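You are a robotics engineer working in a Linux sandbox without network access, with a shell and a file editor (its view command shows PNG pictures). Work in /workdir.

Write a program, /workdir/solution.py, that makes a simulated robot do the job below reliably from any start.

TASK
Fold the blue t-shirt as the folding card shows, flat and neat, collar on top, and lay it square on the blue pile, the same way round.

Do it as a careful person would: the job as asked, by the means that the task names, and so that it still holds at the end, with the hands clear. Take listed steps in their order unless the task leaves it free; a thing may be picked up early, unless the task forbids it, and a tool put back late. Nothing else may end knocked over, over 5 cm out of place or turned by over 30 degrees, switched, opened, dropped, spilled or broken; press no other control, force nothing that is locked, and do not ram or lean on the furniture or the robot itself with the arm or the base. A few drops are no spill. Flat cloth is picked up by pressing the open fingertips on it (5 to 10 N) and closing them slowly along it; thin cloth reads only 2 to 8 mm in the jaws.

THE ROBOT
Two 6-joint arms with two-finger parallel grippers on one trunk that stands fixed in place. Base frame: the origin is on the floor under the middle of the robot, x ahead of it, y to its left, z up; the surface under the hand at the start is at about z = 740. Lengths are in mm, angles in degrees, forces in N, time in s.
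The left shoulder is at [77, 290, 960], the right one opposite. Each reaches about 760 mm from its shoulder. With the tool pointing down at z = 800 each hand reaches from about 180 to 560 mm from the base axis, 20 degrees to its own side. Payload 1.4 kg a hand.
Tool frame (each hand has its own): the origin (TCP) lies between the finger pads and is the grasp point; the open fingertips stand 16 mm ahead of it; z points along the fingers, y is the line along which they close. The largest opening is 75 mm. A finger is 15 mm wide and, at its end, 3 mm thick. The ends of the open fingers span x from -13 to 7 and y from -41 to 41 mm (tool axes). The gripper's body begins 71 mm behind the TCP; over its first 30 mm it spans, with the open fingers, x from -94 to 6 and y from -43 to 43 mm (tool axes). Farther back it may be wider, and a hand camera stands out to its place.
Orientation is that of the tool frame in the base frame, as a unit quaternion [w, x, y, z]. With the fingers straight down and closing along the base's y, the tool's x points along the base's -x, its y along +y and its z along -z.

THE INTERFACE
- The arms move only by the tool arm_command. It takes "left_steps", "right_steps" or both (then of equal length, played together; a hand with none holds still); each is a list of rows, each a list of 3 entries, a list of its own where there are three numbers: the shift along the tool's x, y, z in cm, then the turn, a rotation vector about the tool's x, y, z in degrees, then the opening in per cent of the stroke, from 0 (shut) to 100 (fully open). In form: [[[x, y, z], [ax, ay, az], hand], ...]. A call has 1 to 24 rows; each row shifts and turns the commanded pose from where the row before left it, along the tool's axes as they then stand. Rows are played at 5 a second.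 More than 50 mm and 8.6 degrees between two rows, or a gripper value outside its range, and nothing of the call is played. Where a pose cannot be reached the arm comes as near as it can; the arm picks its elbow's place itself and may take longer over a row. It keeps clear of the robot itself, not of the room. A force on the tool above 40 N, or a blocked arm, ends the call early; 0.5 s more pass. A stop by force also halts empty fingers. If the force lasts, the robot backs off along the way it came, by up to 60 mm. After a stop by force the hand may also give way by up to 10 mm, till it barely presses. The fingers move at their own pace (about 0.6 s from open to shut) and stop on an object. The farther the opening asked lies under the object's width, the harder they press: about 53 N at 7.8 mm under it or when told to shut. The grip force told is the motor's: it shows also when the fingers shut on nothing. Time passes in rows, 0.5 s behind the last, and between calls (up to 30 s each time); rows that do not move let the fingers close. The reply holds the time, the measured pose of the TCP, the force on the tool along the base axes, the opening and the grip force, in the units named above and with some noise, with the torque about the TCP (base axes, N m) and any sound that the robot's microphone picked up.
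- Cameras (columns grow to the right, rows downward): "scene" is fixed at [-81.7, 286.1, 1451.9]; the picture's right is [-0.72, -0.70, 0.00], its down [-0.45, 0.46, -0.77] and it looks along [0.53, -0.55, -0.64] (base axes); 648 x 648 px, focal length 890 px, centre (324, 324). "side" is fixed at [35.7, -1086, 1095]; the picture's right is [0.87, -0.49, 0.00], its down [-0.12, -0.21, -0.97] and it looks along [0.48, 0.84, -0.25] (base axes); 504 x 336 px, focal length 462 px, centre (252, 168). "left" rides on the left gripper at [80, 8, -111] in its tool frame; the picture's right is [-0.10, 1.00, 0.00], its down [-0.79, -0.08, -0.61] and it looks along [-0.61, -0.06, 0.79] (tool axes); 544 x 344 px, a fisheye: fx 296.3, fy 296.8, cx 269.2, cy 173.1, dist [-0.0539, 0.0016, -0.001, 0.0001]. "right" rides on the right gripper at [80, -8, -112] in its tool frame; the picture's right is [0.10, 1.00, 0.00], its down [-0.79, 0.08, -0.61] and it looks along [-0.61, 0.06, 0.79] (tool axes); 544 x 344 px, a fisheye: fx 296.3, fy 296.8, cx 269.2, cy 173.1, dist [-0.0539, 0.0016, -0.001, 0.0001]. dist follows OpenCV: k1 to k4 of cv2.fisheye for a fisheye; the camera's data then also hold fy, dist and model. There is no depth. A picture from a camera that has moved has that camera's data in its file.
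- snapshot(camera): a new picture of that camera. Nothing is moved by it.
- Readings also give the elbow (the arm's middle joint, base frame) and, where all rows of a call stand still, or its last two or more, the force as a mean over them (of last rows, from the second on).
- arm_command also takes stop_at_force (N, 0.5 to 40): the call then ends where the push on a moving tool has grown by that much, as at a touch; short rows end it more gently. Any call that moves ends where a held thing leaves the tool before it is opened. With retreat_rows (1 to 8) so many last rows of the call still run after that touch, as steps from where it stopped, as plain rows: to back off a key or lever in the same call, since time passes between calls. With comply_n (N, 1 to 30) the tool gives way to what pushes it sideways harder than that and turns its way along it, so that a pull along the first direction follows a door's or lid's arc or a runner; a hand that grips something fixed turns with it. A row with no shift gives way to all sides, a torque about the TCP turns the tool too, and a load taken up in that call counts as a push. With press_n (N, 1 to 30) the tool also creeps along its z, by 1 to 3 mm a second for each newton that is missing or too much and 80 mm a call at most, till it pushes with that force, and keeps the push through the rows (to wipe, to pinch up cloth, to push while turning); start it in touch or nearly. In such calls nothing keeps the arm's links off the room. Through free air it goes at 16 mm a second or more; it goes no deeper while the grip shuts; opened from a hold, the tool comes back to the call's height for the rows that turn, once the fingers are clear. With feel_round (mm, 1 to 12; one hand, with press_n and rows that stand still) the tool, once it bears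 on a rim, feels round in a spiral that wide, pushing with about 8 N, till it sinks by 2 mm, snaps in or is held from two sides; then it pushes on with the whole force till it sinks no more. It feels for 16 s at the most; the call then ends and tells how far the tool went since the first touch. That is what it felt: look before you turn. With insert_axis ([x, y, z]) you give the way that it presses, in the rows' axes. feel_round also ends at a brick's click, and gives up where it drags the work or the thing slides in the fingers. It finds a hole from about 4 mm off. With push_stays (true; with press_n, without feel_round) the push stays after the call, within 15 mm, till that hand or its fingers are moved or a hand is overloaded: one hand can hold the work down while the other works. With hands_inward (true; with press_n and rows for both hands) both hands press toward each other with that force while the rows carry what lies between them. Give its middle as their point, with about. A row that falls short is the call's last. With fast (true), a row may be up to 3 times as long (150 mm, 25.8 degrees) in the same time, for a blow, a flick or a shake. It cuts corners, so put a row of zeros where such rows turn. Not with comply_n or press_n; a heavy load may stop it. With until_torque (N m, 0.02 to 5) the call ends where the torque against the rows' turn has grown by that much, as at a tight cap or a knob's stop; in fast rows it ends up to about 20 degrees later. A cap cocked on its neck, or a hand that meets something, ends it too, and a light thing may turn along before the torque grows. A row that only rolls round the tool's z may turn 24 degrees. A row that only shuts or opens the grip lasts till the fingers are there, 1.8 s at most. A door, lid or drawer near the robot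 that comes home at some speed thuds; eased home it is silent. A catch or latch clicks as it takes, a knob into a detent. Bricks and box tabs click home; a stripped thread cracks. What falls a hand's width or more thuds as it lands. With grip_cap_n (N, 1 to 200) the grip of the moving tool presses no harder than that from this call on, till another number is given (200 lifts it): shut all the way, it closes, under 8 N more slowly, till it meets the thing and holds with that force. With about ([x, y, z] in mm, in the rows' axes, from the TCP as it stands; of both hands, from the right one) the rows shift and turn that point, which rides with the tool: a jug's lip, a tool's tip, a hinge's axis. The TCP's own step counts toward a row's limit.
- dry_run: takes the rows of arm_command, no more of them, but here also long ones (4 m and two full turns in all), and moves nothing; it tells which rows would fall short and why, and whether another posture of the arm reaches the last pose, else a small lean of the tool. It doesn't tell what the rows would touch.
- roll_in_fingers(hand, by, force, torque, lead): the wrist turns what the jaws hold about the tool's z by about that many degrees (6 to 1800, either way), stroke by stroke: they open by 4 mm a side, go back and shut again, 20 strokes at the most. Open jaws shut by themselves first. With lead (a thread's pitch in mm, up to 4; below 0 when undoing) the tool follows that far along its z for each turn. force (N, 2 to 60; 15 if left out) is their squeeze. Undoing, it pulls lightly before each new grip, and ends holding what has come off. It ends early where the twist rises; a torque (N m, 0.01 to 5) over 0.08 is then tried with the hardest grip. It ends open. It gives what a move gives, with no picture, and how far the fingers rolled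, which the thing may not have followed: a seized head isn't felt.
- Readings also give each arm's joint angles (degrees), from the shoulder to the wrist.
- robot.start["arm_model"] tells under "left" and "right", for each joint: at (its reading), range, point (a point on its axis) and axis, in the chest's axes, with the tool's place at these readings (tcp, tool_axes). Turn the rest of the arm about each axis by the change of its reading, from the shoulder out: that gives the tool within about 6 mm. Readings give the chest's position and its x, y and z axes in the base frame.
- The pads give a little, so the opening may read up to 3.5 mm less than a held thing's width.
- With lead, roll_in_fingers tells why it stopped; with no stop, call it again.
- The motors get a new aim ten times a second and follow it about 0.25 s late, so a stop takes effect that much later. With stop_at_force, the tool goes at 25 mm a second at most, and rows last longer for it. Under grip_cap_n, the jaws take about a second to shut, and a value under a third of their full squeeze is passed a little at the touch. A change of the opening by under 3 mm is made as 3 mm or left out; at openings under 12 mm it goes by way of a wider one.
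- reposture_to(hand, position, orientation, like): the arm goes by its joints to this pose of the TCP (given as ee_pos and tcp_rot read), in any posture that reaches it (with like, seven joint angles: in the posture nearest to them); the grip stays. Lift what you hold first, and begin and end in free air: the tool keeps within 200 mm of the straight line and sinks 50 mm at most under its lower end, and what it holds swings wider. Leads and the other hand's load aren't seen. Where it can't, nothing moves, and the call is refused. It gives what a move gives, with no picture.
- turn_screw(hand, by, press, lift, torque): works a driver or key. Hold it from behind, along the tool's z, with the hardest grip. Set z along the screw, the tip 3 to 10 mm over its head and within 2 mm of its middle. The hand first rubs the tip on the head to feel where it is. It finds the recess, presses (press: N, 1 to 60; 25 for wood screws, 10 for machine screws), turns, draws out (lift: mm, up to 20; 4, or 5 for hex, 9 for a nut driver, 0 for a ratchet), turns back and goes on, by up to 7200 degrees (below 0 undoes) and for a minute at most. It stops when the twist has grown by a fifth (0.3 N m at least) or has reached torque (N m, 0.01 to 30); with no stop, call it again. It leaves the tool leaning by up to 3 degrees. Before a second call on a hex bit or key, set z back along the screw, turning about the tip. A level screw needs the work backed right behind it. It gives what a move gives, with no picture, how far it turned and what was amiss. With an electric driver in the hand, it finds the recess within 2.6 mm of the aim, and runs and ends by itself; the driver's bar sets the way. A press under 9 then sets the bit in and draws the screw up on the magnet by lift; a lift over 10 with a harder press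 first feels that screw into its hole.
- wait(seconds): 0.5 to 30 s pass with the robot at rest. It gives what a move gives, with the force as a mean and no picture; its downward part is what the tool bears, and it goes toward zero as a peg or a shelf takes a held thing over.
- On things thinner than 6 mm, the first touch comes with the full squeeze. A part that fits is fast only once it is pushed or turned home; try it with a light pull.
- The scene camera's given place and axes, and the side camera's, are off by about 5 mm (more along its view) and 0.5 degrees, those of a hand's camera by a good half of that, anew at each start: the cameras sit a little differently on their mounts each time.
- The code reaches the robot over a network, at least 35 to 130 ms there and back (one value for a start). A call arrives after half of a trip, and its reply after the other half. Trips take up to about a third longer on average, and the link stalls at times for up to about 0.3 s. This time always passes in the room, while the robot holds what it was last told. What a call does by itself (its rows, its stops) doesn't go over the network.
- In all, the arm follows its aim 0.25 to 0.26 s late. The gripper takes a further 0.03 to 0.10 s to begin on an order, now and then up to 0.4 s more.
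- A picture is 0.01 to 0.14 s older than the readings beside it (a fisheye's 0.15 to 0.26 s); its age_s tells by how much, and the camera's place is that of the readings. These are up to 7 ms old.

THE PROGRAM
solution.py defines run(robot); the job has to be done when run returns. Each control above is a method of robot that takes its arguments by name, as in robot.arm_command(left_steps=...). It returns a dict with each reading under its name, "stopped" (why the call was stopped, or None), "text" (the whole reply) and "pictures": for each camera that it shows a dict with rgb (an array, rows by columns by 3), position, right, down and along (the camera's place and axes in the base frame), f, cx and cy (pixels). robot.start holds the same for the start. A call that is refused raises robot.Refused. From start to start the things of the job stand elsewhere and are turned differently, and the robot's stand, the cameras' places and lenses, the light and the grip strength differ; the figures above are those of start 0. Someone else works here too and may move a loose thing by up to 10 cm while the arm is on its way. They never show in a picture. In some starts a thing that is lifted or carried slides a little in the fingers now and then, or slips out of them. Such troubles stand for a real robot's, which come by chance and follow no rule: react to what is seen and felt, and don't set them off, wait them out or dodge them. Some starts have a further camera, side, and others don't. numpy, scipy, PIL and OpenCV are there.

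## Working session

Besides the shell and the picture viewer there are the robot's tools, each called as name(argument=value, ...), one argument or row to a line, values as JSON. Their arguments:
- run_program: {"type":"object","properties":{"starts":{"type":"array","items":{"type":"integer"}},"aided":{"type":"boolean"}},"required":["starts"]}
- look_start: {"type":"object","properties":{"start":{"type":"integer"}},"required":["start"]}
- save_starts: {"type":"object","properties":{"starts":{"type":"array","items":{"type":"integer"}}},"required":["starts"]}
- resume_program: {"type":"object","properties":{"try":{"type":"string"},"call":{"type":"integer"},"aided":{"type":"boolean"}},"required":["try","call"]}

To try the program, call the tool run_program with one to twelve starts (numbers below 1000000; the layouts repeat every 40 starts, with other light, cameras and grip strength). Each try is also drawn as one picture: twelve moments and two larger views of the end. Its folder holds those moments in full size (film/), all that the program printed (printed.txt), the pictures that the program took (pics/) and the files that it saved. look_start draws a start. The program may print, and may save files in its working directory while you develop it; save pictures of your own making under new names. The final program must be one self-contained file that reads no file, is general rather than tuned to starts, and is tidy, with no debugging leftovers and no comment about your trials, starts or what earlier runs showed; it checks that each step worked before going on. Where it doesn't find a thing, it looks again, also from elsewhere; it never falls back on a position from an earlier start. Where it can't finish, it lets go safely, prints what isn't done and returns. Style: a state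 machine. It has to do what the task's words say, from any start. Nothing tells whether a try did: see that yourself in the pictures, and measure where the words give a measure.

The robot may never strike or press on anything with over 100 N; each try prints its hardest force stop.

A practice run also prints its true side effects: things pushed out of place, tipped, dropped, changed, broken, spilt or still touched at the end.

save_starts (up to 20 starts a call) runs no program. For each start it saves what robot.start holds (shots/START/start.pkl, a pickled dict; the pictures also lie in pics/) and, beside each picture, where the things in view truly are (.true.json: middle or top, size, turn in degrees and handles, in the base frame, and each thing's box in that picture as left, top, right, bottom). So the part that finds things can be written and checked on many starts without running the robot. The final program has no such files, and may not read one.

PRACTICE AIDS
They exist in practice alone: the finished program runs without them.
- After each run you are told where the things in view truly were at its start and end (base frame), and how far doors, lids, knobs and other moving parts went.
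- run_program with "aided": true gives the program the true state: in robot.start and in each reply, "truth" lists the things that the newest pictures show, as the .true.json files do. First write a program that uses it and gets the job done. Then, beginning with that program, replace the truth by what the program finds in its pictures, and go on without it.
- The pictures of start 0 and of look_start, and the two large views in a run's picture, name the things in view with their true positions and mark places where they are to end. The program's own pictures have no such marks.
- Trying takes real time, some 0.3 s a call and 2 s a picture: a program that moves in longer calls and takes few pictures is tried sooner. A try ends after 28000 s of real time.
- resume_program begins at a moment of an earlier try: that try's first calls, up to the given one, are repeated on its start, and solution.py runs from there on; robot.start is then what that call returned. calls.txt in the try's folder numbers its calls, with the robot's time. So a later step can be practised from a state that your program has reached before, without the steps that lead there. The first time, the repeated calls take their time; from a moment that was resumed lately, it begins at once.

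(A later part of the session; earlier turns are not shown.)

run_program(
  starts=[0,3,7,17,23,24,25,28,29,34,38,4],
  aided=true,
)

```text
start 0: the program ran to its end; ended at 238 s after 132 calls; force stops 0; side effects: none; picture: runs/022_start0/film.png
truly, at the start (base frame, mm): blue t-shirt middle [465.0, -4.0, 742.0], its own corners (two of the hem, then the upper outer ends) [[268.0, -211.0, 742.0], [207.0, 117.0, 742.0], [531.0, 265.0, 743.0], [625.0, -231.0, 743.0]], the middle of its top edge [664.0, 34.0, 742.0], 100% lying open; folded blue t-shirt middle [312.0, -438.0, 792.0], turned -84.0 degrees; folded blue t-shirt middle [324.0, -433.0, 771.0], turned -83.0 degrees; folded blue t-shirt middle [318.0, -431.0, 750.0], turned -85.0 degrees
truly, at the end (base frame, mm): blue t-shirt middle [298.0, -439.0, 816.0], its own corners (two of the hem, then the upper outer ends) [[361.0, -402.0, 807.0], [383.0, -526.0, 812.0], [376.0, -386.0, 803.0], [356.0, -467.0, 816.0]], the middle of its top edge [416.0, -401.0, 804.0], 30% lying open; folded blue t-shirt middle [312.0, -438.0, 792.0], turned -84.0 degrees; folded blue t-shirt middle [324.0, -433.0, 771.0], turned -83.0 degrees; folded blue t-shirt middle [318.0, -431.0, 750.0], turned -85.0 degrees; folding card middle [608.0, -539.0, 873.0], turned -100.0 degrees; grey tote middle [596.0, 600.0, 777.0], turned 0.0 degrees

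start 3: the program ran to its end; ended at 299 s after 178 calls; force stops 0; side effects: none; picture: runs/022_start3/film.png
truly, at the start (base frame, mm): blue t-shirt middle [425.0, 40.0, 742.0], its own corners (two of the hem, then the upper outer ends) [[196.0, -131.0, 742.0], [191.0, 202.0, 742.0], [534.0, 293.0, 742.0], [544.0, -210.0, 743.0]], the middle of its top edge [628.0, 43.0, 742.0], 100% lying open; folded blue t-shirt middle [378.0, -363.0, 792.0], turned -109.0 degrees; folded blue t-shirt middle [386.0, -370.0, 771.0], turned -107.0 degrees; folded blue t-shirt middle [382.0, -361.0, 750.0], turned -110.0 degrees
truly, at the end (base frame, mm): blue t-shirt middle [410.0, -27.0, 752.0], its own corners (two of the hem, then the upper outer ends) [[311.0, 8.0, 753.0], [330.0, -81.0, 767.0], [378.0, 40.0, 750.0], [370.0, -62.0, 754.0]], the middle of its top edge [300.0, 3.0, 742.0], 25% lying open; folded blue t-shirt middle [378.0, -363.0, 792.0], turned -109.0 degrees; folded blue t-shirt middle [386.0, -370.0, 771.0], turned -107.0 degrees; folded blue t-shirt middle [382.0, -361.0, 750.0], turned -110.0 degrees; folding card middle [700.0, -443.0, 873.0], turned -83.0 degrees

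start 7: the program ran to its end; ended at 262 s after 153 calls; force stops 0; side effects: none; picture: runs/022_start7/film.png
truly, at the start (base frame, mm): blue t-shirt middle [447.0, 48.0, 742.0], its own corners (two of the hem, then the upper outer ends) [[206.0, -104.0, 742.0], [226.0, 228.0, 742.0], [576.0, 294.0, 743.0], [547.0, -210.0, 743.0]], the middle of its top edge [650.0, 37.0, 742.0], 100% lying open; folded blue t-shirt middle [323.0, -371.0, 792.0], turned -87.0 degrees; folded blue t-shirt middle [336.0, -370.0, 771.0], turned -86.0 degrees; folded blue t-shirt middle [330.0, -367.0, 750.0], turned -89.0 degrees
truly, at the end (base frame, mm): blue t-shirt middle [302.0, -374.0, 816.0], its own corners (two of the hem, then the upper outer ends) [[385.0, -309.0, 804.0], [386.0, -419.0, 820.0], [354.0, -319.0, 820.0], [341.0, -401.0, 819.0]], the middle of its top edge [411.0, -355.0, 804.0], 25% lying open; folded blue t-shirt middle [323.0, -371.0, 792.0], turned -87.0 degrees; folded blue t-shirt middle [336.0, -370.0, 771.0], turned -86.0 degrees; folded blue t-shirt middle [330.0, -367.0, 750.0], turned -89.0 degrees

start 17: the program ran to its end; ended at 226 s after 123 calls; force stops 0; side effects: none; picture: runs/022_start17/film.png
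truly, at the start (base frame, mm): blue t-shirt middle [438.0, 39.0, 742.0], its own corners (two of the hem, then the upper outer ends) [[205.0, -126.0, 742.0], [208.0, 207.0, 742.0], [555.0, 290.0, 743.0], [550.0, -215.0, 743.0]], the middle of its top edge [641.0, 37.0, 742.0], 100% lying open; folded blue t-shirt middle [318.0, -428.0, 792.0], turned -90.0 degrees; folded blue t-shirt middle [331.0, -429.0, 771.0], turned -89.0 degrees; folded blue t-shirt middle [322.0, -426.0, 750.0], turned -92.0 degrees
truly, at the end (base frame, mm): blue t-shirt middle [307.0, -424.0, 815.0], its own corners (two of the hem, then the upper outer ends) [[380.0, -389.0, 806.0], [399.0, -495.0, 813.0], [381.0, -388.0, 809.0], [375.0, -466.0, 817.0]], the middle of its top edge [422.0, -425.0, 804.0], 28% lying open; folded blue t-shirt middle [318.0, -428.0, 792.0], turned -90.0 degrees; folded blue t-shirt middle [330.0, -429.0, 771.0], turned -89.0 degrees; folded blue t-shirt middle [322.0, -426.0, 750.0], turned -92.0 degrees; folding card middle [636.0, -526.0, 873.0], turned -73.0 degrees

start 23: the program ran to its end; ended at 247 s after 132 calls; force stops 0; side effects: none; picture: runs/022_start23/film.png
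truly, at the start (base frame, mm): blue t-shirt middle [435.0, 44.0, 742.0], its own corners (two of the hem, then the upper outer ends) [[188.0, -99.0, 742.0], [221.0, 233.0, 742.0], [574.0, 284.0, 743.0], [524.0, -218.0, 743.0]], the middle of its top edge [637.0, 24.0, 742.0], 100% lying open; folded blue t-shirt middle [300.0, -420.0, 792.0], turned -84.0 degrees; folded blue t-shirt middle [313.0, -416.0, 771.0], turned -83.0 degrees; folded blue t-shirt middle [306.0, -413.0, 750.0], turned -85.0 degrees
truly, at the end (base frame, mm): blue t-shirt middle [277.0, -416.0, 816.0], its own corners (two of the hem, then the upper outer ends) [[311.0, -343.0, 804.0], [352.0, -449.0, 805.0], [317.0, -373.0, 803.0], [340.0, -470.0, 822.0]], the middle of its top edge [400.0, -410.0, 804.0], 28% lying open; folded blue t-shirt middle [300.0, -420.0, 792.0], turned -84.0 degrees; folded blue t-shirt middle [313.0, -416.0, 771.0], turned -83.0 degrees; folded blue t-shirt middle [306.0, -413.0, 750.0], turned -85.0 degrees; folding card middle [660.0, -491.0, 873.0], turned -79.0 degrees

start 24: the program ran to its end; ended at 216 s after 126 calls; force stops 0; side effects: none; picture: runs/022_start24/film.png
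truly, at the start (base frame, mm): blue t-shirt middle [433.0, 17.0, 742.0], its own corners (two of the hem, then the upper outer ends) [[215.0, -166.0, 742.0], [190.0, 166.0, 742.0], [528.0, 278.0, 743.0], [567.0, -226.0, 743.0]], the middle of its top edge [635.0, 33.0, 742.0], 100% lying open; folded blue t-shirt middle [335.0, -365.0, 792.0], turned -71.0 degrees; folded blue t-shirt middle [346.0, -364.0, 771.0], turned -70.0 degrees; folded blue t-shirt middle [338.0, -359.0, 750.0], turned -72.0 degrees
truly, at the end (base frame, mm): blue t-shirt middle [312.0, -379.0, 816.0], its own corners (two of the hem, then the upper outer ends) [[350.0, -292.0, 804.0], [417.0, -439.0, 807.0], [379.0, -323.0, 803.0], [367.0, -421.0, 823.0]], the middle of its top edge [418.0, -323.0, 804.0], 27% lying open; folded blue t-shirt middle [335.0, -364.0, 792.0], turned -71.0 degrees; folded blue t-shirt middle [346.0, -364.0, 771.0], turned -70.0 degrees; folded blue t-shirt middle [338.0, -359.0, 750.0], turned -72.0 degrees; folding card middle [708.0, -466.0, 873.0], turned -94.0 degrees

start 25: the program ran to its end; ended at 240 s after 137 calls; force stops 0; side effects: none; picture: runs/022_start25/film.png
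truly, at the start (base frame, mm): blue t-shirt middle [444.0, 54.0, 742.0], its own corners (two of the hem, then the upper outer ends) [[211.0, -110.0, 742.0], [215.0, 223.0, 742.0], [559.0, 304.0, 741.0], [556.0, -200.0, 743.0]], the middle of its top edge [647.0, 52.0, 742.0], 100% lying open; folded blue t-shirt middle [330.0, -392.0, 792.0], turned -86.0 degrees; folded blue t-shirt middle [343.0, -389.0, 771.0], turned -85.0 degrees; folded blue t-shirt middle [337.0, -386.0, 750.0], turned -87.0 degrees
truly, at the end (base frame, mm): blue t-shirt middle [312.0, -391.0, 816.0], its own corners (two of the hem, then the upper outer ends) [[395.0, -351.0, 804.0], [393.0, -431.0, 815.0], [357.0, -323.0, 819.0], [358.0, -418.0, 814.0]], the middle of its top edge [427.0, -369.0, 804.0], 26% lying open; folded blue t-shirt middle [330.0, -391.0, 792.0], turned -86.0 degrees; folded blue t-shirt middle [343.0, -389.0, 771.0], turned -85.0 degrees; folded blue t-shirt middle [337.0, -386.0, 750.0], turned -87.0 degrees

start 28: the program ran to its end; ended at 222 s after 123 calls; force stops 0; side effects: none; picture: runs/022_start28/film.png
truly, at the start (base frame, mm): blue t-shirt middle [426.0, 15.0, 742.0], its own corners (two of the hem, then the upper outer ends) [[203.0, -163.0, 742.0], [187.0, 170.0, 742.0], [528.0, 273.0, 743.0], [553.0, -231.0, 743.0]], the middle of its top edge [629.0, 25.0, 742.0], 100% lying open; folded blue t-shirt middle [316.0, -370.0, 792.0], turned -100.0 degrees; folded blue t-shirt middle [325.0, -380.0, 771.0], turned -98.0 degrees; folded blue t-shirt middle [320.0, -374.0, 750.0], turned -101.0 degrees
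truly, at the end (base frame, mm): blue t-shirt middle [306.0, -366.0, 816.0], its own corners (two of the hem, then the upper outer ends) [[379.0, -310.0, 810.0], [366.0, -442.0, 814.0], [365.0, -338.0, 811.0], [349.0, -420.0, 827.0]], the middle of its top edge [417.0, -379.0, 804.0], 28% lying open; folded blue t-shirt middle [316.0, -370.0, 792.0], turned -99.0 degrees; folded blue t-shirt middle [325.0, -380.0, 771.0], turned -98.0 degrees; folded blue t-shirt middle [320.0, -374.0, 750.0], turned -101.0 degrees; folding card middle [611.0, -513.0, 873.0], turned -92.0 degrees

start 29: the program ran to its end; ended at 258 s after 152 calls; force stops 0; side effects: none; picture: runs/022_start29/film.png
truly, at the start (base frame, mm): blue t-shirt middle [461.0, 54.0, 742.0], its own corners (two of the hem, then the upper outer ends) [[244.0, -130.0, 742.0], [217.0, 202.0, 742.0], [555.0, 315.0, 743.0], [596.0, -188.0, 743.0]], the middle of its top edge [663.0, 70.0, 742.0], 100% lying open; folded blue t-shirt middle [315.0, -375.0, 792.0], turned -92.0 degrees; folded blue t-shirt middle [325.0, -378.0, 771.0], turned -91.0 degrees; folded blue t-shirt middle [319.0, -374.0, 750.0], turned -94.0 degrees
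truly, at the end (base frame, mm): blue t-shirt middle [302.0, -370.0, 815.0], its own corners (two of the hem, then the upper outer ends) [[369.0, -342.0, 804.0], [355.0, -451.0, 804.0], [374.0, -325.0, 812.0], [366.0, -430.0, 818.0]], the middle of its top edge [429.0, -379.0, 804.0], 30% lying open; folded blue t-shirt middle [315.0, -375.0, 792.0], turned -92.0 degrees; folded blue t-shirt middle [325.0, -378.0, 771.0], turned -91.0 degrees; folded blue t-shirt middle [319.0, -374.0, 750.0], turned -94.0 degrees; folding card middle [660.0, -468.0, 873.0], turned -79.0 degrees

start 34: the program ran to its end; ended at 209 s after 123 calls; force stops 0; side effects: none; picture: runs/022_start34/film.png
truly, at the start (base frame, mm): blue t-shirt middle [436.0, 66.0, 742.0], its own corners (two of the hem, then the upper outer ends) [[203.0, -99.0, 742.0], [206.0, 234.0, 742.0], [553.0, 317.0, 743.0], [549.0, -188.0, 743.0]], the middle of its top edge [639.0, 64.0, 742.0], 100% lying open; folded blue t-shirt middle [301.0, -439.0, 792.0], turned -93.0 degrees; folded blue t-shirt middle [311.0, -443.0, 771.0], turned -92.0 degrees; folded blue t-shirt middle [305.0, -439.0, 750.0], turned -94.0 degrees
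truly, at the end (base frame, mm): blue t-shirt middle [293.0, -446.0, 815.0], its own corners (two of the hem, then the upper outer ends) [[355.0, -379.0, 814.0], [334.0, -508.0, 819.0], [358.0, -440.0, 809.0], [364.0, -475.0, 811.0]], the middle of its top edge [406.0, -470.0, 804.0], 29% lying open; folded blue t-shirt middle [301.0, -439.0, 792.0], turned -93.0 degrees; folded blue t-shirt middle [311.0, -443.0, 771.0], turned -92.0 degrees; folded blue t-shirt middle [305.0, -439.0, 750.0], turned -94.0 degrees; folding card middle [652.0, -481.0, 873.0], turned -79.0 degrees

start 38: the program ran to its end; ended at 181 s after 104 calls; force stops 0; side effects: none; picture: runs/022_start38/film.png
truly, at the start (base frame, mm): blue t-shirt middle [416.0, 92.0, 742.0], its own corners (two of the hem, then the upper outer ends) [[196.0, -90.0, 742.0], [174.0, 243.0, 742.0], [514.0, 352.0, 743.0], [548.0, -152.0, 743.0]], the middle of its top edge [618.0, 106.0, 742.0], 100% lying open; folded blue t-shirt middle [302.0, -366.0, 792.0], turned -83.0 degrees; folded blue t-shirt middle [314.0, -361.0, 771.0], turned -82.0 degrees; folded blue t-shirt middle [307.0, -358.0, 750.0], turned -85.0 degrees
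truly, at the end (base frame, mm): blue t-shirt middle [472.0, 100.0, 747.0], its own corners (two of the hem, then the upper outer ends) [[263.0, 56.0, 750.0], [252.0, 139.0, 746.0], [594.0, 40.0, 764.0], [581.0, 174.0, 756.0]], the middle of its top edge [668.0, 110.0, 742.0], 46% lying open; folded blue t-shirt middle [302.0, -366.0, 792.0], turned -83.0 degrees; folded blue t-shirt middle [314.0, -361.0, 771.0], turned -82.0 degrees; folded blue t-shirt middle [307.0, -358.0, 750.0], turned -85.0 degrees; folding card middle [675.0, -441.0, 873.0], turned -92.0 degrees

start 4: the program ran to its end; ended at 271 s after 151 calls; force stops 0; side effects: none; picture: runs/022_start4/film.png
truly, at the start (base frame, mm): blue t-shirt middle [440.0, 88.0, 742.0], its own corners (two of the hem, then the upper outer ends) [[255.0, -129.0, 742.0], [175.0, 194.0, 742.0], [491.0, 361.0, 743.0], [612.0, -129.0, 743.0]], the middle of its top edge [637.0, 137.0, 742.0], 100% lying open; folded blue t-shirt middle [352.0, -346.0, 792.0], turned -79.0 degrees; folded blue t-shirt middle [364.0, -340.0, 771.0], turned -78.0 degrees; folded blue t-shirt middle [357.0, -336.0, 750.0], turned -81.0 degrees
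truly, at the end (base frame, mm): blue t-shirt middle [334.0, -341.0, 814.0], its own corners (two of the hem, then the upper outer ends) [[383.0, -265.0, 805.0], [394.0, -421.0, 808.0], [397.0, -292.0, 803.0], [389.0, -382.0, 818.0]], the middle of its top edge [458.0, -303.0, 804.0], 31% lying open; folded blue t-shirt middle [352.0, -346.0, 792.0], turned -79.0 degrees; folded blue t-shirt middle [364.0, -340.0, 771.0], turned -78.0 degrees; folded blue t-shirt middle [357.0, -336.0, 750.0], turned -81.0 degrees; folding card middle [624.0, -478.0, 873.0], turned -92.0 degrees
```

```bash
cd /workdir; ls; ls tools var | head -80; wc -l prog/*.py; cat tools/seq.sh; tools/seq.sh 022
```

```text
__pycache__
pics
prog
prog_019
runs
shots
solution.py
src
start0
tools
v
var
tools:
coll.py
coll2.py
common.py
dv.py
fake.py
hm.py
hov.py
k.py
lay.py
mk.sh
mont.py
pin.py
pv.py
rows.py
scenes.py
seq.sh
sum.sh
survey.py
t1.py
t10.py
t11.py
t12.py
t13.py
t14.py
t15.py
t16.py
t18.py
t19.py
t2.py
t20.py
t21.py
t22.py
t23.py
t3.py
t4.py
t5.py
t6.py
t7.py
t8.py
t9.py
top.py

var:
v18.py
v19.py
v20.py
v21.py
v22.py
  116 prog/a_base.py
  223 prog/b_arms.py
  264 prog/c_eyes.py
  539 prog/d_job.py
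   87 prog/z_dev.py
 1229 total
#!/bin/bash
# seq.sh run : the states of each try
cd /workdir; for d in $(ls -d runs/$1_start* | sort -t t -k3 -n); do s=${d##*start}; echo "$s $(grep VARIANT $d/log.txt | cut -c9-): $(grep '^==' $d/log.txt | awk '{print $2}' | grep -v -E 'inspect_(shirt|bundle)|survey|draw_near|find_pile' | sed 's/fold_//;s/_bundle//;s/_on_pile//;s/inspect_pile/ip/' | uniq -c | awk '{printf "%s%s ",$2,($1>1?"x"$1:"")}') $(grep -E 'GIVEUP|CRASH' $d/log.txt) [$(grep -c '^ !' $d/log.txt)!] $(grep 'T FINAL' $d/log.txt | tail -1 | cut -c10- | sed 's/own.*neck/neck/;s/, / /g')"; done
0 0 0 4: sidex2 hem turnx4 lay ip square_up ip square_up ip   [0!] neck [107 26 2] corners [[-95 -79] [106 -90] [85 104] [-120 70]] top 39
3 1 1 6: sidex2 make_room hem turnx3 layx6  GIVEUP could not pick up the folded shirt [0!] 
4 1 0 8: sidex2 tuck_in hemx2 turnx3 lay ip square_up ip square_up ip   [0!] neck [112 22 2] corners [[-103 -77] [104 -77] [109 94] [-108 92]] top 39
7 1 0 8: sidex2 hemx2 turnx3 layx2 ip square_up ip square_up ip   [0!] neck [89 11 2] corners [[-107 -86] [84 -89] [58 104] [-121 60]] top 42
17 0 1 4: sidex2 hem turnx3 lay ip square_up ip square_up ip   [0!] neck [104 3 2] corners [[-104 -67] [86 -105] [91 101] [-111 83]] top 37
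23 1 0 6: sidex2 make_room hem turnx3 lay ip square_up ip square_up ip   [0!] neck [100 -1 2] corners [[88 -92] [94 89] [-122 82] [-110 -66]] top 40
24 0 1 8: sidex2 hem turnx3 lay ip square_up ip square_up ip   [0!] neck [92 12 2] corners [[-113 -82] [77 -108] [73 88] [-126 59]] top 44
25 1 1 4: sidex2 hemx2 turnx3 lay ip square_up ip square_up ip   [0!] neck [98 15 2] corners [[-105 -81] [100 -76] [79 93] [-112 77]] top 36
28 0 0 6: sidex2 make_room hem turnx3 lay ip square_up ip   [0!] neck [101 7 2] corners [[101 -92] [91 97] [-108 81] [-104 -81]] top 34
29 1 0 8: sidex2 hemx3 turnx3 lay ip square_up ip square_up ip   [0!] neck [114 0 2] corners [[96 -89] [114 91] [-98 97] [-119 -63]] top 35
34 1 1 4: sidex2 hem turnx3 lay ip square_up ip square_up ip   [0!] neck [106 -25 2] corners [[86 -111] [111 73] [-91 86] [-105 -82]] top 40
38 0 1 6: sidex2 make_room hemx6  GIVEUP could not fold the hem up [0!] 
```

```bash
cd /workdir; cat prog/a_base.py prog/b_arms.py
```

```text
"""Fold the t-shirt as the card shows and lay it, print up, on the pile.

The job is a state machine (class Job).  Each state looks at the cloth, does
one step and names the state that checks it.  Lengths are in mm, angles in
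degrees and forces in N.
"""
import re
from collections import Counter, namedtuple

import cv2
import numpy as np
from scipy.optimize import least_squares
from scipy.spatial.transform import Rotation

TABLE = 739.0
UP = np.array([0.0, 0.0, 1.0])
HANDS = ("left", "right")
SIDE = {"left": 1, "right": -1}
HAND_ON = {1: "left", -1: "right"}
OTHER = {"left": "right", "right": "left"}


class GiveUp(Exception):
    """The job can't be carried on; the message says why."""


# --------------------------------------------------------------------------
# Geometry
# --------------------------------------------------------------------------

def dot(a, b):
    return (a * b).sum(-1)


def norm(vector):
    return np.linalg.norm(vector, axis=-1)


def unit(vector):
    return vector / np.maximum(norm(vector), 1e-9)[..., None]


def turn(vector):
    """Rotation matrix of a rotation vector."""
    return Rotation.from_rotvec(vector, degrees=True).as_matrix()


def turn_between(first, second):
    """Rotation vector from one set of axes to another, in the first."""
    return Rotation.from_matrix(first.T @ second).as_rotvec(degrees=True)


def toward(angle):
    return np.array([np.cos(np.radians(angle)), np.sin(np.radians(angle)), 0.0])


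def heading(vector):
    return np.degrees(np.arctan2(vector[1], vector[0]))


def wrap(angle):
    return (angle + 180) % 360 - 180


def ease(share):
    return (1 - np.cos(np.pi * share)) / 2


def shares(count):
    """Equal steps from just above 0 to 1."""
    return np.arange(1, count + 1) / count


def mix(first, second, share):
    return np.asarray(first, float) * (1 - share) + np.asarray(second, float) * share


def signed_distance(polygon, points):
    """Distance of 2D points from a polygon, below zero inside it."""
    edge = np.roll(polygon, -1, 0) - polygon
    offset = points[:, None] - polygon
    along = np.clip(dot(offset, edge) / np.maximum(dot(edge, edge), 1e-9), 0, 1)
    distance = norm(offset - along[..., None] * edge).min(1)
    spans = (offset[..., 1] < 0) != (offset[..., 1] < edge[:, 1])
    slope = edge[:, 0] / np.where(edge[:, 1] == 0, 1e-9, edge[:, 1])
    crossings = (spans & (offset[..., 0] < offset[..., 1] * slope)).sum(1)
    return np.where(crossings % 2, -distance, distance)


class Frame:
    """A garment's place on a level top: u runs to its collar, v to the left."""

    def __init__(self, origin, angle, level=TABLE):
        self.origin = np.array([origin[0], origin[1], level], float)
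        self.angle = float(angle)
        self.u, self.v = toward(angle), toward(angle + 90)

    def __call__(self, u, v, height=0.0):
        return self.origin + u * self.u + v * self.v + height * UP

    def moved(self, u, v, angle=0.0):
        return Frame(self(u, v), self.angle + angle, self.origin[2])

    def towards(self, other, share):
        return Frame(mix(self.origin, other.origin, share),
                     mix(self.angle, other.angle, share), self.origin[2])

    def place(self, outline):
        """Base x, y of points given as u, v."""
        return self.origin[:2] + outline @ np.array([self.u[:2], self.v[:2]])

    def local(self, points):
        """u, v of points given in the base frame."""
        return (points[..., :2] - self.origin[:2]) @ np.array([self.u[:2], self.v[:2]]).T


# --------------------------------------------------------------------------
# The arms: reach, clearance and motion
# --------------------------------------------------------------------------

SHOULDER = {"left": np.array([60.0, 300.0, 960.0]), "right": np.array([60.0, -300.0, 960.0])}
UPPER_ARM, FOREARM, WRIST, TOOL_LENGTH, TOOL_OFFSET = 264.0, 252.3, 74.0, 166.3, 44.0
FOREARM_BEND = 13.76
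FINGERTIP = np.array([0.0, 0.0, 16.0])
FINGERS_DOWN = np.diag([-1.0, 1.0, -1.0])
STIFFNESS = np.array([80, 80, 80, 10, 10, 10]) * 1000.0    # N mm per radian
FRICTION_LAG = np.radians([0.2, 1.0, 0.55, 0.85, 0.6, 1.3])
OPEN, EMPTY = 75.0, 0.9                                    # jaw openings

# Balls that cover a hand (x, y, z in tool axes, radius), and the arm before it.
HAND_BALLS = np.array(
    [[80, 0, -111, 24], [45, 0, -120, 12], [-44, 0, -120, 33], [-44, 0, -155, 33], [-30, 0, -55, 16]]
    + [[x, y, -86, 20] for x in (-78, -44, -10) for y in (-28, 28)], float)
RADII = np.r_[[58] * 9, 48, 42, 42, HAND_BALLS[:, 3]]
TRUNK_MIDDLE, TRUNK_HALF = np.array([30.0, 0.0, 835.0]), np.array([130.0, 470.0, 58.0])
ANGLE_GRID = np.stack(np.meshgrid(*[np.arange(-3.0, 4.0)] * 3), -1).reshape(-1, 3)

# A point of a hand's path: fingertips, (yaw, tilt, lean), opening, force that the fingertips exert.
NO_FORCE = np.zeros(3)
Way = namedtuple("Way", "tip angles gap force", defaults=(NO_FORCE,))


def between(first, second, share):
    return Way(*(mix(a, b, share) for a, b in zip(first, second)))


def stride(first, second):
    """How many rows at full speed lie between two points of a path."""
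    return max(norm(second.tip - first.tip) / 43, norm(np.subtract(second.angles, first.angles)) / 7.5)


def tool_axes(angles):
    """Tool axes for rows of (yaw, tilt, lean); all zero is fingers straight down."""
    yaw, tilt, lean = np.atleast_2d(angles).T
    return Rotation.from_euler("ZXY", np.c_[yaw, lean, -tilt], degrees=True).as_matrix() @ FINGERS_DOWN


class Posture:
    """An arm's joints and links for each of several hand angles at one fingertip place."""

    def __init__(self, hand, tip, angles, skew):
        true_axes = tool_axes(angles)
        self.tcp, self.axes = tip - true_axes @ FINGERTIP, true_axes @ skew.T
        x, z = self.axes[..., 0], self.axes[..., 2]
        wrist = self.tcp - TOOL_LENGTH * z - TOOL_OFFSET * x
        out = unit((wrist - SHOULDER[hand]) * [1, 1, 0])
        across = np.cross(UP, out)
        link = unit(z - dot(z, across)[:, None] * across)
        link_x = np.cross(across, link)
        knuckle, shoulder = wrist - WRIST * link, SHOULDER[hand] + 20 * out
        span = knuckle - shoulder
        self.stretch = norm(span)
        bend = np.arccos(np.clip((self.stretch ** 2 - UPPER_ARM ** 2 - FOREARM ** 2)
                                 / (2 * UPPER_ARM * FOREARM), -1, 1))
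        rise = (np.arctan2(dot(span, out), span[:, 2])
                - np.arctan2(FOREARM * np.sin(bend), UPPER_ARM + FOREARM * np.cos(bend)))
        pitch = np.arctan2(dot(link, out), link[:, 2]) % (2 * np.pi)
        self.joints = np.degrees(np.stack([
            np.arctan2(out[:, 1], out[:, 0]), rise, bend, pitch - rise - bend - np.radians(FOREARM_BEND),
            np.arcsin(np.clip(dot(z, across), -1, 1)),
            np.arctan2(dot(x, np.cross(z, link_x)), dot(x, link_x))], 1))
        elbow = shoulder + UPPER_ARM * (np.sin(rise)[:, None] * out + np.cos(rise)[:, None] * UP)
        self.hinges = [(UP, SHOULDER[hand]), (across[0], shoulder[0]), (across[0], elbow[0]),
                       (across[0], knuckle[0]), (np.cross(link[0], across[0]), wrist[0]), (z[0], wrist[0])]
        crook = mix(elbow, knuckle, 0.25) + 45 * np.cross(unit(knuckle - elbow), across)
        arm = ([mix(shoulder, elbow, s) for s in (0.3, 0.5, 0.7, 0.85, 1)]
               + [mix(crook, knuckle, s) for s in (0, 0.25, 0.5, 0.75, 1)] + [wrist, wrist - 60 * link_x])
        gripper = self.tcp[:, None] + np.einsum("nij,mj->nmi", true_axes, HAND_BALLS[:, :3])
        self.balls = np.concatenate([np.stack(arm, 1), gripper], 1)

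    def trouble(self, other=None):
        """By how much each posture oversteps the reach or comes too near to something."""
        limits = 3 * (abs(self.joints[:, 3:]) - [83, 75, 108]).max(1)
        low, radii = self.balls[:, 5:], RADII[5:]
        outside = abs(low - TRUNK_MIDDLE) - TRUNK_HALF
        gaps = [low[..., 2] - TABLE - radii - 6,
                norm(np.maximum(outside, 0)) + np.minimum(outside.max(-1), 0) - radii - 16]
        if other is not None:
            gaps.append((norm(self.balls[:, :, None] - other) - RADII[:, None] - RADII).min(-1) - 24)
        return np.max([self.stretch - 499, 170 - self.stretch, limits] + [-g.min(1) for g in gaps], 0)

    def jacobian(self):
        return np.array([np.r_[np.cross(axis, self.tcp[0] - point), axis] for axis, point in self.hinges]).T


class Arms:
    """Plays fingertip paths, allowing for the joints' give and for the hands' skew."""

    PARKED = {"left": np.array([300.0, 330.0, 910.0]), "right": np.array([290.0, -310.0, 910.0])}

    def __init__(self, robot):
        self.robot = robot
        self.reading = robot.start
        self.skew = {hand: np.eye(3) for hand in HANDS}       # true tool axes in those read
        self.drift = {hand: np.zeros(6) for hand in HANDS}    # which way each joint last went
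        self.trim = {hand: np.zeros(3) for hand in HANDS}     # what the aim is found to miss by
        self.aim = {hand: self.read(hand) for hand in HANDS}
        self.way = {hand: self.felt(hand) for hand in HANDS}

    def read(self, hand):
        w, x, y, z = self.reading[hand + "_tcp_rot"]
        return np.array(self.reading[hand + "_ee_pos"], float), Rotation.from_quat([x, y, z, w]).as_matrix()

    def gap(self, hand):
        return self.reading[hand + "_finger_gap"]

    def force(self, hand):
        return np.array(self.reading[hand + "_ft_force"], float)

    def felt(self, hand):
        """Where a hand is, by its readings."""
        tcp, axes = self.read(hand)
        axes = axes @ self.skew[hand]
        yaw, lean, tilt = Rotation.from_matrix(axes @ FINGERS_DOWN).as_euler("ZXY", degrees=True)
        return Way(tcp + axes @ FINGERTIP, np.array([yaw, -tilt, lean]), self.gap(hand))

    def posture(self, hand, tip, angles):
        return Posture(hand, tip, angles, self.skew[hand])

    def reachable(self, hand, tip, wanted, weights=(1, 1, 1), near=None, other=None):
        """The hand angles nearest to those wanted that the arm can take, and the trouble left."""
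        wanted = np.array(wanted, float)
        if near is None or abs(wanted - near).max() < 15:
            trouble = self.posture(hand, tip, wanted).trouble(other)[0]
            if trouble <= 0:
                return wanted, trouble
        best = wanted if near is None else near
        for step in (25, 10, 4, 1.5) if near is None else (4, 4, 1.5):
            angles = best + ANGLE_GRID * step
            troubles = self.posture(hand, tip, angles).trouble(other)
            choice = (norm((angles - wanted) * weights) + 6 * np.maximum(troubles, 0)).argmin()
            best, trouble = angles[choice], troubles[choice]
        return best, trouble

    def settle(self, hands, axes=(1, 1, 1)):
        """Take what the hands miss their places by out of the moves that follow."""
        for hand in hands:
            self.trim[hand] = self.trim[hand] + np.clip(self.way[hand].tip - self.felt(hand).tip, -12, 12) * axes

    def travel(self, goals, weights=(1, 1, 1)):
        """Go straight to the goals (hand: Way) through free air, starting and ending gently."""
        ends, count = {}, 0
        for hand, goal in goals.items():
            self.trim[hand] = np.zeros(3)
            goal = goal._replace(angles=self.reachable(hand, goal.tip, goal.angles, weights)[0])
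            if stride(self.way[hand], goal) > 0.1 or abs(goal.gap - self.way[hand].gap) > 2:
                ends[hand], count = goal, max(count, int(1.3 * stride(self.way[hand], goal)) + 2)
        return not ends or self.move({hand: [between(self.way[hand], end, mix(share, ease(share), 0.5))
                                             for share in shares(count)] for hand, end in ends.items()})

    def parked(self, hand):
        return Way(self.PARKED[hand], (0, 0, 0), OPEN)

    def move(self, paths, weights=(1, 1, 1)):
        """Follow paths (hand: list of Way, equally long).  False if that was cut short."""
        hands = sorted(paths, key=SIDE.get)
        aims, starts = [], [self.way[hand] for hand in hands]
        for ends in zip(*(paths[hand] for hand in hands)):
            for share in shares(int(max(map(stride, starts, ends))) + 1):
                aim = {}
                for hand, start, end in zip(hands, starts, ends):
                    aim[hand] = self.plan(hand, between(start, end, share), weights, mind_other=hand == hands[-1])
                aims.append(aim)
            starts = ends
        return self.play(aims)

    def plan(self, hand, way, weights, mind_other):
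        """The pose to command for the next point of a path."""
        last, other = self.way[hand], self.way[OTHER[hand]]
        balls = self.posture(OTHER[hand], other.tip, other.angles).balls[0] if mind_other else None
        angles = self.reachable(hand, way.tip, way.angles, weights, last.angles, balls)[0]
        posture = self.posture(hand, way.tip, angles)
        moved = posture.joints[0] - self.posture(hand, last.tip, last.angles).joints[0]
        self.drift[hand] = np.clip(self.drift[hand] + moved / 0.7, -1, 1)
        jacobian = posture.jacobian()
        lead = jacobian @ (self.drift[hand] * FRICTION_LAG + way.force @ jacobian[:3] / STIFFNESS)
        self.way[hand] = way._replace(angles=angles)
        return (posture.tcp[0] + lead[:3] + self.trim[hand],
                turn(np.degrees(lead[3:])) @ posture.axes[0], float(way.gap))

    def rows(self, aims):
        """Rows of arm_command that lead through the aims, and the aim that each belongs to."""
        rows, poses, at = [], [], dict(self.aim)
        for index, aim in enumerate(aims):
            steps = {hand: (goal[0] - at[hand][0], turn_between(at[hand][1], goal[1])) for hand, goal in aim.items()}
            count = int(np.ceil(max(max(norm(shift) / 49, norm(spin) / 8.5, 1) for shift, spin in steps.values())))
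            for _ in range(count):
                row = {}
                for hand, (shift, spin) in steps.items():
                    tcp, axes = at[hand]
                    row[hand] = [(axes.T @ shift / count / 10).tolist(), (spin / count).tolist(),
                                 float(np.clip(100 * aim[hand][2] / OPEN, 0, 100))]
                    at[hand] = tcp + shift / count, axes @ turn(spin / count)
                rows.append(row)
                poses.append((index, dict(at)))
        return rows, poses

    def play(self, aims):
        while aims:
            rows, poses = self.rows(aims)
            count = int(np.ceil(len(rows) / np.ceil(len(rows) / 24)))
            self.reading = self.robot.arm_command(
                **{hand + "_steps": [row[hand] for row in rows[:count]] for hand in aims[0]})
            stop = self.reading["stopped"]
            short = dict(re.findall(r"(left|right) hand out of reach[^\n]*?row (\d+)", self.reading["text"]))
            cut = [int(row) for row in list(short.values()) + re.findall(r"in row (\d+)", stop or "")]
            played = min(cut + [count])
            index, self.aim = poses[played - 1]
            for hand in aims[0] if stop else short:
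                self.aim[hand] = self.read(hand)
            holding = all(self.gap(hand) > EMPTY for hand in aims[0])
            if stop and not ("left the tool" in stop and holding):
                self.way.update({hand: self.felt(hand)._replace(gap=aims[index][hand][2]) for hand in aims[0]})
                return False
            unfinished = not cut and played < len(poses) and poses[played][0] == index
            aims = aims[index if unfinished else index + 1:]
        return True
```

```bash
cd /workdir; cat prog/c_eyes.py
```

```text
# --------------------------------------------------------------------------
# Seeing: outlines of blue cloth against the wooden top
# --------------------------------------------------------------------------

# Half of the spread shirt: u from the hem, v from its middle.
HALF_SHIRT = np.array([(0, 166.5), (265, 167), (251, 206), (254, 211), (341, 256), (348, 253), (378, 208),
                       (402, 167), (418, 125), (428, 96), (437, 70), (451, 54), (440, 32), (435, 0)], float)
SHIRT_LENGTH = 451.0
FOLDED_SIZE = np.array([218.0, 172.0, 183.0])    # length, width at the fold, width at the shoulders
PILE_HEIGHT = 63.0
PRINT_HEIGHT = 20.0                              # of a folded shirt's top over what it lies on
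# Corners of a hull round one finger, in tool axes, y counted from its pad.
FINGER_HULL = np.array([(10, -2, 19), (10, 6, 19), (-16, -2, 19), (-16, 6, 19),
                        (0, -2, -45), (-95, -2, -45), (-15, 27, -45), (-50, 50, -40)], float)

MAP_STEP = 4.0
MAP_CELLS = np.stack(np.meshgrid(np.arange(100, 960, MAP_STEP), np.arange(-760, 760, MAP_STEP), indexing="ij"), -1)


def shirt_outline(folded=(), left=(92, 92), right=(92, 92)):
    """The shirt with the named sides folded in, to these half widths at hem and shoulder."""
    halves = []
    for side, (hem, shoulder) in ((1, left), (-1, right)):
        half = np.vstack([(0, hem), (428, shoulder), HALF_SHIRT[-3:]]) if side in folded else HALF_SHIRT
        halves.append(half * [1, side])
    return np.vstack([halves[0], halves[1][-2::-1]])


def shirt_solid(frame, folded=(), left=(92, 92), right=(92, 92)):
    """Level sections through the shirt; a folded side is a round loop."""
    sections = [(frame.place(shirt_outline(folded, np.subtract(left, 3), np.subtract(right, 3))), TABLE + height)
                for height in (1, 5)]
    for side in folded:
        hem, shoulder = left if side > 0 else right
        for inset, height in ((0, 10), (4, 18)):
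            flap = np.array([(2, 40), (2, hem - inset), (420, shoulder - inset), (420, 40)]) * [1, side]
            sections.append((frame.place(flap), TABLE + height))
    return sections


def folded_outline(size=FOLDED_SIZE, inset=0.0):
    """A folded shirt about its middle."""
    end, fold, shoulder = np.asarray(size) / 2 - inset
    half = np.array([(-end, fold - 20), (8 - end, fold - 4), (22 - end, fold), (end - 24, shoulder),
                     (end - 16, shoulder - 3), (end, 51), (end - 9, 27), (end - 11, 0)])
    return np.vstack([half, half[-2::-1] * [1, -1]])


def bundle_solid(frame, size):
    return [(frame.place(folded_outline(size, inset)), frame.origin[2] + height)
            for inset, height in ((2, 4), (0, 13), (7, 25))]


def pile_solid(frame):
    return [(frame.place(folded_outline(FOLDED_SIZE, 1)), TABLE + height) for height in (7, PILE_HEIGHT - 6)]


class View:
    """A picture: where its camera stands, and which of its pixels are cloth or wood."""

    def __init__(self, camera, picture, pivot, pivot_axes, fingers=()):
        self.camera, self.lens, self.pivot, self.pivot_axes = camera, picture, pivot, pivot_axes
        self.origin = np.array(picture["position"], float)
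        self.axes = np.array([picture["right"], picture["down"], picture["along"]], float)
        image = cv2.GaussianBlur(picture["rgb"].astype(np.float32), (0, 0), 0.8) + 4
        red, green, blue = cv2.split(image)
        hue = np.log(blue / red)
        self.cloth = ((hue > 0.2) & (blue > 22)).astype(np.uint8)
        self.wood = ((hue < -0.55) & (red > 1.08 * green)).astype(np.uint8)
        self.white = ((hue > -0.45) & (red > 1.9 * np.median(np.r_[red[self.cloth > 0], 60]))).astype(np.uint8)
        self.shown = np.ones_like(self.cloth)
        for finger in fingers:
            hull = cv2.convexHull(np.round(self.pixels(pivot + finger @ pivot_axes.T)).astype(np.int32))
            for mask in (self.cloth, self.wood, self.white, self.shown):
                cv2.fillConvexPoly(mask, hull, 0)
        self.rim = self.directions(self.rim_pixels(blue - red))

    def rim_pixels(self, blueness):
        """Where cloth borders on wood, to a fraction of a pixel."""
        def level(mask):
            core = cv2.erode(mask, np.ones((3, 3))).astype(np.float32)
            return cv2.blur(blueness * core, (11, 11)) / (cv2.blur(core, (11, 11)) + 1e-6)

        border = (cv2.dilate(self.cloth, np.ones((7, 7))) & cv2.dilate(self.wood, np.ones((7, 7)))) > 0
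        excess = blueness - (level(self.cloth) + level(self.wood)) / 2
        here, found = excess[:-1, :-1], []
        for there, step in ((excess[1:, :-1], (0, 1)), (excess[:-1, 1:], (1, 0))):
            row, column = np.nonzero((here * there < 0) & border[:-1, :-1] & (abs(here - there) > 3))
            found.append(np.c_[column, row] + np.outer(here[row, column] / (here - there)[row, column], step))
        return np.vstack(found)

    def intrinsics(self):
        lens = self.lens
        return np.array([lens["f"], lens.get("fy", lens["f"])]), np.array([lens["cx"], lens["cy"]])

    def distortion(self, angle):
        return 1 + np.polyval(np.r_[self.lens["dist"][::-1], 0], angle ** 2)

    def directions(self, pixels):
        """Lines of sight through pixels, in the camera's axes."""
        focal, centre = self.intrinsics()
        flat = (pixels - centre) / focal
        if self.lens.get("model") != "fisheye":
            return unit(np.c_[flat, np.ones(len(flat))])
        angle = radius = norm(flat)
        for _ in range(6):
            angle = radius / self.distortion(angle)
        return np.c_[unit(flat) * np.sin(angle)[:, None], np.cos(angle)]

    def pixels(self, points):
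        local = (points - self.origin) @ self.axes.T
        angle = np.minimum(np.arctan2(norm(local[..., :2]), local[..., 2]), 1.4)
        radius = angle * self.distortion(angle) if self.lens.get("model") == "fisheye" else np.tan(angle)
        focal, centre = self.intrinsics()
        return (centre + focal * unit(local[..., :2]) * radius[..., None]).astype(np.float32)

    def sample(self, mask, cells, level):
        """A mask's values at the places x, y on a level; zero outside the picture."""
        pixels = self.pixels(np.dstack([cells, np.full(cells.shape[:2], level)]))
        return cv2.remap(mask, pixels[..., 0], pixels[..., 1], cv2.INTER_NEAREST) > 0

    def corrected(self, error):
        """Origin and axes after a turn about the pivot (error[:3]) and a shift (error[3:]), in its axes."""
        spin = turn(self.pivot_axes @ error[:3])
        return self.pivot + spin @ (self.origin - self.pivot) + self.pivot_axes @ error[3:], self.axes @ spin.T

    def correct(self, error):
        self.origin, self.axes = self.corrected(error)

    def on_level(self, directions, level, error=np.zeros(6)):
        """Where lines of sight meet a level."""
        origin, axes = self.corrected(error)
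        rays = directions @ axes
        return origin[:2] + rays[:, :2] * ((level - origin[2]) / np.minimum(rays[:, 2], -1e-3))[:, None]


class TopMap:
    """What the views show on a level, seen from above.  Wood in any one view is bare table."""

    def __init__(self, views, level=TABLE + 3):
        self.wood = np.any([view.sample(view.wood, MAP_CELLS, level) for view in views], 0)
        self.cloth = np.any([view.sample(view.cloth, MAP_CELLS, level) for view in views], 0) & ~self.wood

    @staticmethod
    def covered(polygon, margin=0.0):
        """The cells under a polygon and within a margin of it."""
        mask = np.zeros(MAP_CELLS.shape[:2], np.uint8)
        cv2.fillPoly(mask, [np.round((polygon - MAP_CELLS[0, 0])[:, ::-1] / MAP_STEP).astype(np.int32)], 1)
        return cv2.distanceTransform(1 - mask, cv2.DIST_L2, 5) * MAP_STEP <= margin

    def search(self, outline, angles, allowed):
        """The frame in which an outline best covers cloth with wood around it, and how well (up to 1)."""
        evidence = self.cloth.astype(np.float32) - self.wood
        size = int((norm(outline).max() + 45) / MAP_STEP)
        cells = np.stack(np.meshgrid(*[np.arange(-size, size + 1) * MAP_STEP] * 2, indexing="ij"), -1)
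        best = None, -np.inf
        for angle in angles:
            mask = np.zeros(cells.shape[:2], np.uint8)
            corners = Frame((0, 0), angle).place(outline)[:, ::-1] / MAP_STEP + size
            cv2.fillPoly(mask, [np.round(corners).astype(np.int32)], 1)
            ring = (cv2.distanceTransform(1 - mask, cv2.DIST_L2, 5) * MAP_STEP <= 40) & (mask == 0)
            kernel = (mask / mask.sum() - ring / ring.sum()).astype(np.float32) / 2
            score = np.where(allowed, cv2.filter2D(evidence, -1, kernel, borderType=cv2.BORDER_CONSTANT), -1)
            cell = np.unravel_index(score.argmax(), score.shape)
            if score[cell] > best[1]:
                best = Frame(MAP_CELLS[cell], angle), score[cell]
        return best


def find_print(views, pile):
    """A frame in the middle of the print on top of the pile, with u across its lines; None without one."""
    steps = np.arange(-110.0, 111.0, 1.5)
    cells = pile.place(np.stack(np.meshgrid(steps, steps), -1))
    level = pile.origin[2] + PRINT_HEIGHT
    cloth, white = (np.any([view.sample(getattr(view, name), cells, level) for view in views], 0)
                    for name in ("cloth", "white"))
    on_cloth = cv2.morphologyEx(np.uint8(cloth & ~white), cv2.MORPH_CLOSE, np.ones((13, 13))) > 0
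    points = cells[white & on_cloth]
    if len(points) < 250:
        return None

    def sharpness(frame):
        counts = np.bincount((frame.local(points)[:, 0] / 3 + 60).astype(int))
        return np.sum(np.diff(counts) ** 2) + np.sum(counts ** 2)

    frame = max((pile.moved(0, 0, angle) for angle in np.arange(-25, 25.1, 1)), key=sharpness)
    return frame.moved(*np.percentile(frame.local(points), (1, 99), 0).mean(0))


STEADY_VIEW = {"hand": (0.7, 0.7, 0.7, 2.5, 2.5, 2), "fixed": (0.15, 0.15, 0.15, 1.5, 1.5, 1.5)}
UNKNOWN_VIEW = {"hand": (2.5, 2.5, 5, 3, 3, 2), "fixed": (0.4, 0.4, 0.4, 4, 4, 4)}


def fit_solid(views, model, spread, view_spread=STEADY_VIEW, gates=(32, 18, 10), trust=1.3):
    """Fit a solid to the rims in the views.

    model(x) gives the solid's sections as (polygon, level); x starts at zero and is expected within
    spread.  Each camera may be off by view_spread; trust (per mm) weighs a view's misses against that.
    Gives x and the cameras' errors.
    """
    cameras = sorted({view.camera for view in views})
    scale = np.concatenate([spread] + [view_spread["hand" if name in HANDS else "fixed"] for name in cameras])

    def errors(x):
        return dict(zip(cameras, x[len(spread):].reshape(-1, 6)))

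    def misses(x, rims):
        sections, error = model(x[:len(spread)]), errors(x)
        return [np.min([signed_distance(polygon, view.on_level(rim, level, error[view.camera]))
                        for polygon, level in sections], 0) for view, rim in zip(views, rims)]

    x = np.zeros(len(scale))
    near = [view.rim[abs(miss) < 2 * gates[0]] for view, miss in zip(views, misses(x, [v.rim for v in views]))]
    near = [rim[::len(rim) // 160 + 1] for rim in near]
    for gate in gates:
        rims = [rim[abs(miss) < gate] for rim, miss in zip(near, misses(x, near))]

        def residuals(x):
            return np.concatenate([3 * trust * soften(miss / 3) / np.sqrt(max(len(miss), 60))
                                   for miss in misses(x, rims)] + [x / scale])

        x = least_squares(residuals, x, x_scale=scale, max_nfev=12).x
    return x[:len(spread)], errors(x)


def soften(residual):
    """Residuals whose squares grow only linearly far out, so that stray points count less."""
    return residual / (1 + residual ** 2) ** 0.25


class Eyes:
    """Takes pictures and keeps what is known of the cameras' errors."""

    def __init__(self, robot, arms):
        self.robot, self.arms = robot, arms
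        self.error = {camera: np.zeros(6) for camera in HANDS + ("scene",)}

    def view(self, camera):
        picture = self.robot.snapshot(camera=camera)["pictures"][camera]
        if camera in HANDS:
            finger = FINGER_HULL + (0, self.arms.gap(camera) / 2, 0)
            view = View(camera, picture, *self.arms.read(camera), (finger, finger * [1, -1, 1]))
        else:
            view = View(camera, picture, np.array(picture["position"], float), np.eye(3))
        view.correct(self.error[camera])
        return view

    def learn(self, views, errors):
        """Keep the errors found; the turn of a hand's camera is the skew of the whole hand."""
        for view in views:
            view.correct(errors[view.camera])
        for camera, error in errors.items():
            self.error[camera] = self.error[camera] + error
            if camera in HANDS:
                self.arms.skew[camera] = turn(self.error[camera][:3])

    def overview(self, near_edge, middle, height=200.0):
        """Pictures from both hands, held over the near edge of something, and of the scene."""
        x, y = np.clip(near_edge + 20, 240, 470), np.clip(middle, -120, 120)
        self.arms.travel({hand: Way(np.array([x, y + 135 * SIDE[hand], TABLE + height]), (0, 0, 0), OPEN)
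                          for hand in HANDS})
        return [self.view(camera) for camera in self.error]
```

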